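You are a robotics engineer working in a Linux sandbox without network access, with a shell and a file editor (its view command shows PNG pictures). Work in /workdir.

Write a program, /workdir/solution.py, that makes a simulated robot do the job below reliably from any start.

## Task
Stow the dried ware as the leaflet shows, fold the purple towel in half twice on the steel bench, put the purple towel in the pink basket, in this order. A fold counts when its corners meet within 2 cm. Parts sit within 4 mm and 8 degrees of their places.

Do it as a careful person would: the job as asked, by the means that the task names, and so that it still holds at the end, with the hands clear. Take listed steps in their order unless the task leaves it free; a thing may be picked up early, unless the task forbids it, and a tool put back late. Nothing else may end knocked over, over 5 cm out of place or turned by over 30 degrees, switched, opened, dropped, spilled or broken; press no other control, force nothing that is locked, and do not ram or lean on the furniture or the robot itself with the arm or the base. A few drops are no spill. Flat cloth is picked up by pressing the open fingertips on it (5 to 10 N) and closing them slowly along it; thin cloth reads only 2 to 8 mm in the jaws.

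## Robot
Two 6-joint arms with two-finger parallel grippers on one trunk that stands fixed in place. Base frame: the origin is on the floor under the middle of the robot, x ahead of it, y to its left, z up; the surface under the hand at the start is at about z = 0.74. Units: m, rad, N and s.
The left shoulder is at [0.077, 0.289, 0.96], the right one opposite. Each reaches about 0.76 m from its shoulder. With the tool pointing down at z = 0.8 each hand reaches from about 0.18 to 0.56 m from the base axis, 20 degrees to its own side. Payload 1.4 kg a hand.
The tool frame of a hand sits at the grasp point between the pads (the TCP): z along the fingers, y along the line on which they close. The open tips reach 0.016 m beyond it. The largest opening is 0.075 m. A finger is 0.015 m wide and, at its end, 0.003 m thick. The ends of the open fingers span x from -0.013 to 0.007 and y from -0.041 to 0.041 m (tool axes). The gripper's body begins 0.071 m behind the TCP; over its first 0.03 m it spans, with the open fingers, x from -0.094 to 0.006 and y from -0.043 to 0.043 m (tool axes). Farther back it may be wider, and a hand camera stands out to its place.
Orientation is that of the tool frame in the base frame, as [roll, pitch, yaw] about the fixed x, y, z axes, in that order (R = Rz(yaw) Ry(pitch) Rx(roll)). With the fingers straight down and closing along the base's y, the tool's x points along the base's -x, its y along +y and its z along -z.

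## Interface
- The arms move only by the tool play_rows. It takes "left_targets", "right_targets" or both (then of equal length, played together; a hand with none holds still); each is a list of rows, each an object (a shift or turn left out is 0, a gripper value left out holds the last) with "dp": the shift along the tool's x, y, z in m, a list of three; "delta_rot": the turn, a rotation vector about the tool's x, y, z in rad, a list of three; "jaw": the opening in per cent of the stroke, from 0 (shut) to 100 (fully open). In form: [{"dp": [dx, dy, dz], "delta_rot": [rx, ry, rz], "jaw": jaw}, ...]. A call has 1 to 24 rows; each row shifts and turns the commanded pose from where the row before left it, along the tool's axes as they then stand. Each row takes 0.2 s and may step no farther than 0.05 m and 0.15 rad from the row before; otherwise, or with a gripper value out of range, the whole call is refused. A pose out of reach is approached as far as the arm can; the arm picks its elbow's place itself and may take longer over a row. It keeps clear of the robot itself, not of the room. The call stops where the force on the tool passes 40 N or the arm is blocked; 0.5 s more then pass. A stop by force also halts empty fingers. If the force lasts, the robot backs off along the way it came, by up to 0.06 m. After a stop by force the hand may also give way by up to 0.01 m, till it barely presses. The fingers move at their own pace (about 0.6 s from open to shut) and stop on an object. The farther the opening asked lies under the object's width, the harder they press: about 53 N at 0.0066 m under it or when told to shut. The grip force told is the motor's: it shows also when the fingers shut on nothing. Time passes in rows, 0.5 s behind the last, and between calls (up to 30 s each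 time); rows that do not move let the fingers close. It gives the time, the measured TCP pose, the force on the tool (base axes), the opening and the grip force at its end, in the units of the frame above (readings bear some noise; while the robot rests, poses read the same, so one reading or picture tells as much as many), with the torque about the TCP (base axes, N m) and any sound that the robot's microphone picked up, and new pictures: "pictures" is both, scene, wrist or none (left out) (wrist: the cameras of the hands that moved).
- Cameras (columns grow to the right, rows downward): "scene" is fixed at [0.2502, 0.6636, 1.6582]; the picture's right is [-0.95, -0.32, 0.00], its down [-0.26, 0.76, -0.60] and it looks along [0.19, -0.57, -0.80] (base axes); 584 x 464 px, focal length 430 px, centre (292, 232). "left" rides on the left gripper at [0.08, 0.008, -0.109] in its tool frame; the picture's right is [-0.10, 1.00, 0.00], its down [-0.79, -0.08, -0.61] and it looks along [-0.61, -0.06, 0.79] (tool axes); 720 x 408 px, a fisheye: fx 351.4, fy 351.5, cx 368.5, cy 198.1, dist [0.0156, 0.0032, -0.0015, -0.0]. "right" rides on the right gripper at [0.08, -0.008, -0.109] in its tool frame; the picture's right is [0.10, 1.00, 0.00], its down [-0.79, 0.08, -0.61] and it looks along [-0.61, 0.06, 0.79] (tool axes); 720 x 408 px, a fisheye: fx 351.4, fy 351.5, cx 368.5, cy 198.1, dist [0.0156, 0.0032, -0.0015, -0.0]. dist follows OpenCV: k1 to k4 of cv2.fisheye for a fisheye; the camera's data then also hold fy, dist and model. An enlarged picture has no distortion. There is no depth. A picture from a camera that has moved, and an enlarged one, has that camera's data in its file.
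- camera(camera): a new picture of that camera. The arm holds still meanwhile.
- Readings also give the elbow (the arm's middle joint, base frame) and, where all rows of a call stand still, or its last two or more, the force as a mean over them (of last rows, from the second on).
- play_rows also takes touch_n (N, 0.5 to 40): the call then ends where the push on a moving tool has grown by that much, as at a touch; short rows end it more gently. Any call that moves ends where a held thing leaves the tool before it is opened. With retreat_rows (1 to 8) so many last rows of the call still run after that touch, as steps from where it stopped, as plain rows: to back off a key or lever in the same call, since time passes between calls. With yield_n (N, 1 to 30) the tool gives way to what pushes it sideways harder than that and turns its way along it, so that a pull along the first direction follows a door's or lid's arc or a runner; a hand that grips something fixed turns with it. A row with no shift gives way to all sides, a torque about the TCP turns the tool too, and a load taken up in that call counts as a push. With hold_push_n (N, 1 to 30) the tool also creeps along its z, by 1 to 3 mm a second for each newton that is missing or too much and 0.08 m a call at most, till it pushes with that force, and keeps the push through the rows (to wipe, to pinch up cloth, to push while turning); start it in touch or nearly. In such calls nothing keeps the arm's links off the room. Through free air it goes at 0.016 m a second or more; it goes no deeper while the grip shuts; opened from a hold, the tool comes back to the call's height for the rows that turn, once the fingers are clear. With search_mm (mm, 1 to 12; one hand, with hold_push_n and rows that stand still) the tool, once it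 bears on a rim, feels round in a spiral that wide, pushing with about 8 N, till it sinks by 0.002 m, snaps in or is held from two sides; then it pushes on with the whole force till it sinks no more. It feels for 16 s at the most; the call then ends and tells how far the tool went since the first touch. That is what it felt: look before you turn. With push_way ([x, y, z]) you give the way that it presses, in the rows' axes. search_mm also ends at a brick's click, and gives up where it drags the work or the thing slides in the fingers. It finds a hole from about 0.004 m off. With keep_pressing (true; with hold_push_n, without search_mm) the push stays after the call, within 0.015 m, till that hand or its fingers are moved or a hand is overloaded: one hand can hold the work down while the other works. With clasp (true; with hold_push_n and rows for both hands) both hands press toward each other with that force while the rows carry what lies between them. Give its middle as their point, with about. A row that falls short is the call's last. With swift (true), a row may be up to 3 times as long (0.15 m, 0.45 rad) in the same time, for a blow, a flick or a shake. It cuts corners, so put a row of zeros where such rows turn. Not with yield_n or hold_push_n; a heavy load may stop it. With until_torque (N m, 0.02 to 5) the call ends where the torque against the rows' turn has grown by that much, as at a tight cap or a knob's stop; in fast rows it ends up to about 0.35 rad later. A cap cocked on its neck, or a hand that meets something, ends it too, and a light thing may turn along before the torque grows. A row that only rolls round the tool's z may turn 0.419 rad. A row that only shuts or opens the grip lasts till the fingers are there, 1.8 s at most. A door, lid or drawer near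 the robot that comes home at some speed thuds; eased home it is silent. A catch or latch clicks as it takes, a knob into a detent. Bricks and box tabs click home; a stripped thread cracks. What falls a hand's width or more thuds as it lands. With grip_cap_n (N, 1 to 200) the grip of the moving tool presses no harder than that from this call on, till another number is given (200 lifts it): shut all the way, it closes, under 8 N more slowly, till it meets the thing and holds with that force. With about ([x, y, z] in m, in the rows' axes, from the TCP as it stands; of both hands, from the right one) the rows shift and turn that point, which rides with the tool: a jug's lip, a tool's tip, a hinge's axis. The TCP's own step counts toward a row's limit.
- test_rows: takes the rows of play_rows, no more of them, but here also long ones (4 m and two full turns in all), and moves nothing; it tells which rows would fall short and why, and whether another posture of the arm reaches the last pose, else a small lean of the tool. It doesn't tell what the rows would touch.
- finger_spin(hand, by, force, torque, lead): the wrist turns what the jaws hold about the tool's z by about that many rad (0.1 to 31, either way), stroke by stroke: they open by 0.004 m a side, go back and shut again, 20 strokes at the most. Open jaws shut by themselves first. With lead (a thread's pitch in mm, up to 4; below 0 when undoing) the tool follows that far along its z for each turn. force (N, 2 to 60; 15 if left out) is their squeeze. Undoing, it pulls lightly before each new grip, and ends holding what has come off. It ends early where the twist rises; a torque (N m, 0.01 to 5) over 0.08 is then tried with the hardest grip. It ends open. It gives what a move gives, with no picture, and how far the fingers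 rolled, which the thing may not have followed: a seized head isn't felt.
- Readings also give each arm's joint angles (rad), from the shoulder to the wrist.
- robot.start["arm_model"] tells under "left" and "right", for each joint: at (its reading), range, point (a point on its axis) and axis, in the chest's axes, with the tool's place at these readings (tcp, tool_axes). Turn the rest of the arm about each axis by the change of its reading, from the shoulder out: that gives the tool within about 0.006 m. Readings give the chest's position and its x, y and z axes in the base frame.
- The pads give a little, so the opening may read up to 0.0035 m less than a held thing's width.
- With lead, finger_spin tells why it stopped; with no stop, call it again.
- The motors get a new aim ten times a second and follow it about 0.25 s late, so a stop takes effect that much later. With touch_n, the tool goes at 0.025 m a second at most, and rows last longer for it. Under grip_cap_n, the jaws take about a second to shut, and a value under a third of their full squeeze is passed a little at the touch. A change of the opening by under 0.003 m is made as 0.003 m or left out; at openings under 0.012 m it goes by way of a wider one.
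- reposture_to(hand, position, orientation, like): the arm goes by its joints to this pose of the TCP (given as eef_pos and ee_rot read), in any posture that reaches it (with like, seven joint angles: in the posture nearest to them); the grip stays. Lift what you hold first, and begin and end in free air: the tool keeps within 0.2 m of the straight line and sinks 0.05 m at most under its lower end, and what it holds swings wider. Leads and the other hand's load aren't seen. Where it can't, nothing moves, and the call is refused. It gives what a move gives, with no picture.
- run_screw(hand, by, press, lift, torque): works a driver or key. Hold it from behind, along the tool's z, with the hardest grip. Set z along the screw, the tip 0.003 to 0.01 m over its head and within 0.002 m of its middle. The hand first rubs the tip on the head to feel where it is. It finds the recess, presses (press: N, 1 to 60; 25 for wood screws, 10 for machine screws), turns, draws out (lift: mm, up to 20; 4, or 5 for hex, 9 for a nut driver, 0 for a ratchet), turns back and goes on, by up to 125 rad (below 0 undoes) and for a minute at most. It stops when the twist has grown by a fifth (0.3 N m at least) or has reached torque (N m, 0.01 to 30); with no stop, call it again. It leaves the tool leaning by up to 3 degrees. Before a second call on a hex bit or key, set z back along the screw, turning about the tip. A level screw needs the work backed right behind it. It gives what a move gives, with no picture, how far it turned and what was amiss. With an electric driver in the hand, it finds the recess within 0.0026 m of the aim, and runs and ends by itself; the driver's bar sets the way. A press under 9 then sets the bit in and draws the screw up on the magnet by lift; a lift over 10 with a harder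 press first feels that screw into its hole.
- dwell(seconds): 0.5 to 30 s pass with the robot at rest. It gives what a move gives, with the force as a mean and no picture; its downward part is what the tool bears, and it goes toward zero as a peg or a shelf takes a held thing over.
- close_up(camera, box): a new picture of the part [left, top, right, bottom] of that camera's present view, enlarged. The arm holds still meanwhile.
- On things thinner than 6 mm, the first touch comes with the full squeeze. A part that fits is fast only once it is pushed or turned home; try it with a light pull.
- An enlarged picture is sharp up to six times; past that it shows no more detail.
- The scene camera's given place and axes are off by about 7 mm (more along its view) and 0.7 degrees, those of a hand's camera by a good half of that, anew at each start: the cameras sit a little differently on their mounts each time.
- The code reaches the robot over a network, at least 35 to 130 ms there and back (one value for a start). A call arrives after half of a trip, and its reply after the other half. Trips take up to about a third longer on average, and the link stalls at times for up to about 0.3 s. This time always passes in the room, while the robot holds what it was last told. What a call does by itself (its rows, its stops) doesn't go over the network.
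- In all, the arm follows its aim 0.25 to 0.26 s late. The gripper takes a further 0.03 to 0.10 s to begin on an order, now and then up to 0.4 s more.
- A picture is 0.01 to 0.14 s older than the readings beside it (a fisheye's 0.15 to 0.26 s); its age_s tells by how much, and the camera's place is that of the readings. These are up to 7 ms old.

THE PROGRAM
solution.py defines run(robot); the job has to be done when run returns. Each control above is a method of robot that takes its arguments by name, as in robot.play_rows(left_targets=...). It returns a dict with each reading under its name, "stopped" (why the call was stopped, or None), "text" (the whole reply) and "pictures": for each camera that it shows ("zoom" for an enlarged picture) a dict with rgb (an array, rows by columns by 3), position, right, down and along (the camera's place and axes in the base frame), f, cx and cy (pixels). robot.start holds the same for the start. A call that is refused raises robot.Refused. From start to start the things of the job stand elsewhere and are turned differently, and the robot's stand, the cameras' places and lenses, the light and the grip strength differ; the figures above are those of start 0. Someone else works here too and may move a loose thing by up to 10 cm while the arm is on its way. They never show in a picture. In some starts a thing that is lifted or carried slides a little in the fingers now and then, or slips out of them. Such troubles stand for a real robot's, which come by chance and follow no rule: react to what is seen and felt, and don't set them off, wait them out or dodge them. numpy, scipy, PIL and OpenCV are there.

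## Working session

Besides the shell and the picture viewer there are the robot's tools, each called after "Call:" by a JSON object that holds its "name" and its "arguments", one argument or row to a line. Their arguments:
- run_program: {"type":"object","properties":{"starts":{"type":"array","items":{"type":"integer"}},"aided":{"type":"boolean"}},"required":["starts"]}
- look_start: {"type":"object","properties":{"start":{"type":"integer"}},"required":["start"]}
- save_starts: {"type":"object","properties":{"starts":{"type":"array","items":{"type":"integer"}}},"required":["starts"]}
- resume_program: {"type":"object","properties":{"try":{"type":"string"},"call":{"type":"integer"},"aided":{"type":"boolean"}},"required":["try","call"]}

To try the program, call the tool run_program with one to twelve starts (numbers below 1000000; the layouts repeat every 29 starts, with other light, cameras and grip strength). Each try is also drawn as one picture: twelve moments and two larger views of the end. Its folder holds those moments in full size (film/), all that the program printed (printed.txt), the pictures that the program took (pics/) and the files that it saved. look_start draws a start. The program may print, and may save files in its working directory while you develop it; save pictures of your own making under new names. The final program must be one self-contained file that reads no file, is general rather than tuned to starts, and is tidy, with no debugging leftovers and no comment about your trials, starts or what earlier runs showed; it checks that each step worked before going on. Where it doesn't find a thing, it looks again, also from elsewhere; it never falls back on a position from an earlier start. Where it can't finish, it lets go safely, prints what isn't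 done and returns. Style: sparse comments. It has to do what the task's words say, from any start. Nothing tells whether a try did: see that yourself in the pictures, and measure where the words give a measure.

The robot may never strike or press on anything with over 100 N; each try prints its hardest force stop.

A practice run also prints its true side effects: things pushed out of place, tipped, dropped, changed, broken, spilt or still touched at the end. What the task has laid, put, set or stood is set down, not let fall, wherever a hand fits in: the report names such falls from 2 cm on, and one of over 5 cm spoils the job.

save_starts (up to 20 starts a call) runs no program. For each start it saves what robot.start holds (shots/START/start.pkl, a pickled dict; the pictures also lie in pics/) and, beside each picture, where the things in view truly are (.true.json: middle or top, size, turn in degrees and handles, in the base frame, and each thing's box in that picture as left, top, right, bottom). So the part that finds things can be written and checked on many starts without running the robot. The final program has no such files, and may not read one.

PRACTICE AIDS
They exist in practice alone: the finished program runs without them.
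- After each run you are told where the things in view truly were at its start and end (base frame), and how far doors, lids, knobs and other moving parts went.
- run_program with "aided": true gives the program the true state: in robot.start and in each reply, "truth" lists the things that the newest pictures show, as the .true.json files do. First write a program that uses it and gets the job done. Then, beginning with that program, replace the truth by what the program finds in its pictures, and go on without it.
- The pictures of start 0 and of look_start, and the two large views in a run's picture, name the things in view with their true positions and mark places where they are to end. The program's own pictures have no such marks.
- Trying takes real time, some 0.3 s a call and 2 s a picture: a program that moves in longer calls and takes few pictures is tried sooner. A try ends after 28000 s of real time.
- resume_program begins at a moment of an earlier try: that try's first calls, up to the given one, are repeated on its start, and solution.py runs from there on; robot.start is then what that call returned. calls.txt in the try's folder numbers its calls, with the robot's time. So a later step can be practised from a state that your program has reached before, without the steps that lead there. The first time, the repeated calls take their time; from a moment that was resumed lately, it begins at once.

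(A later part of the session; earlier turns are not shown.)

View /workdir/v/a.png

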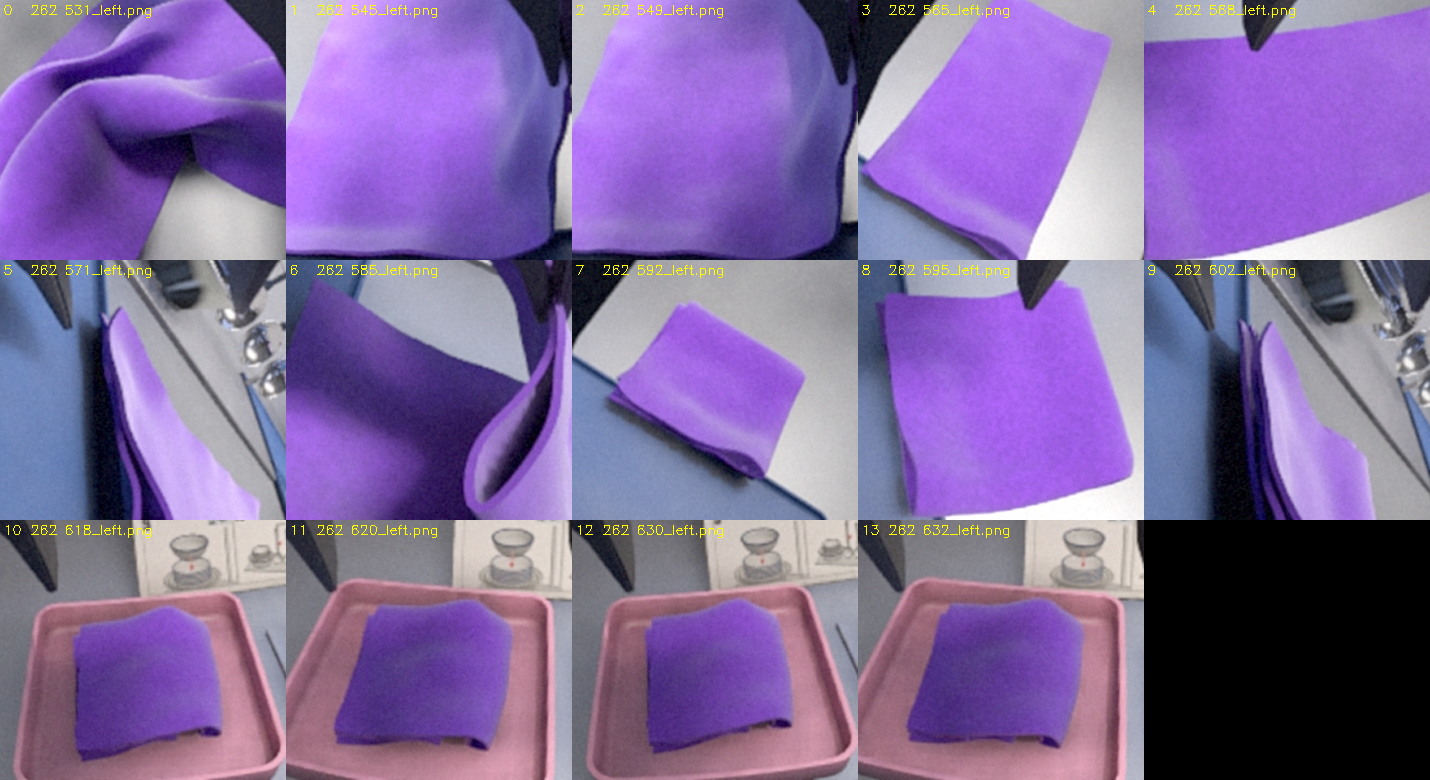

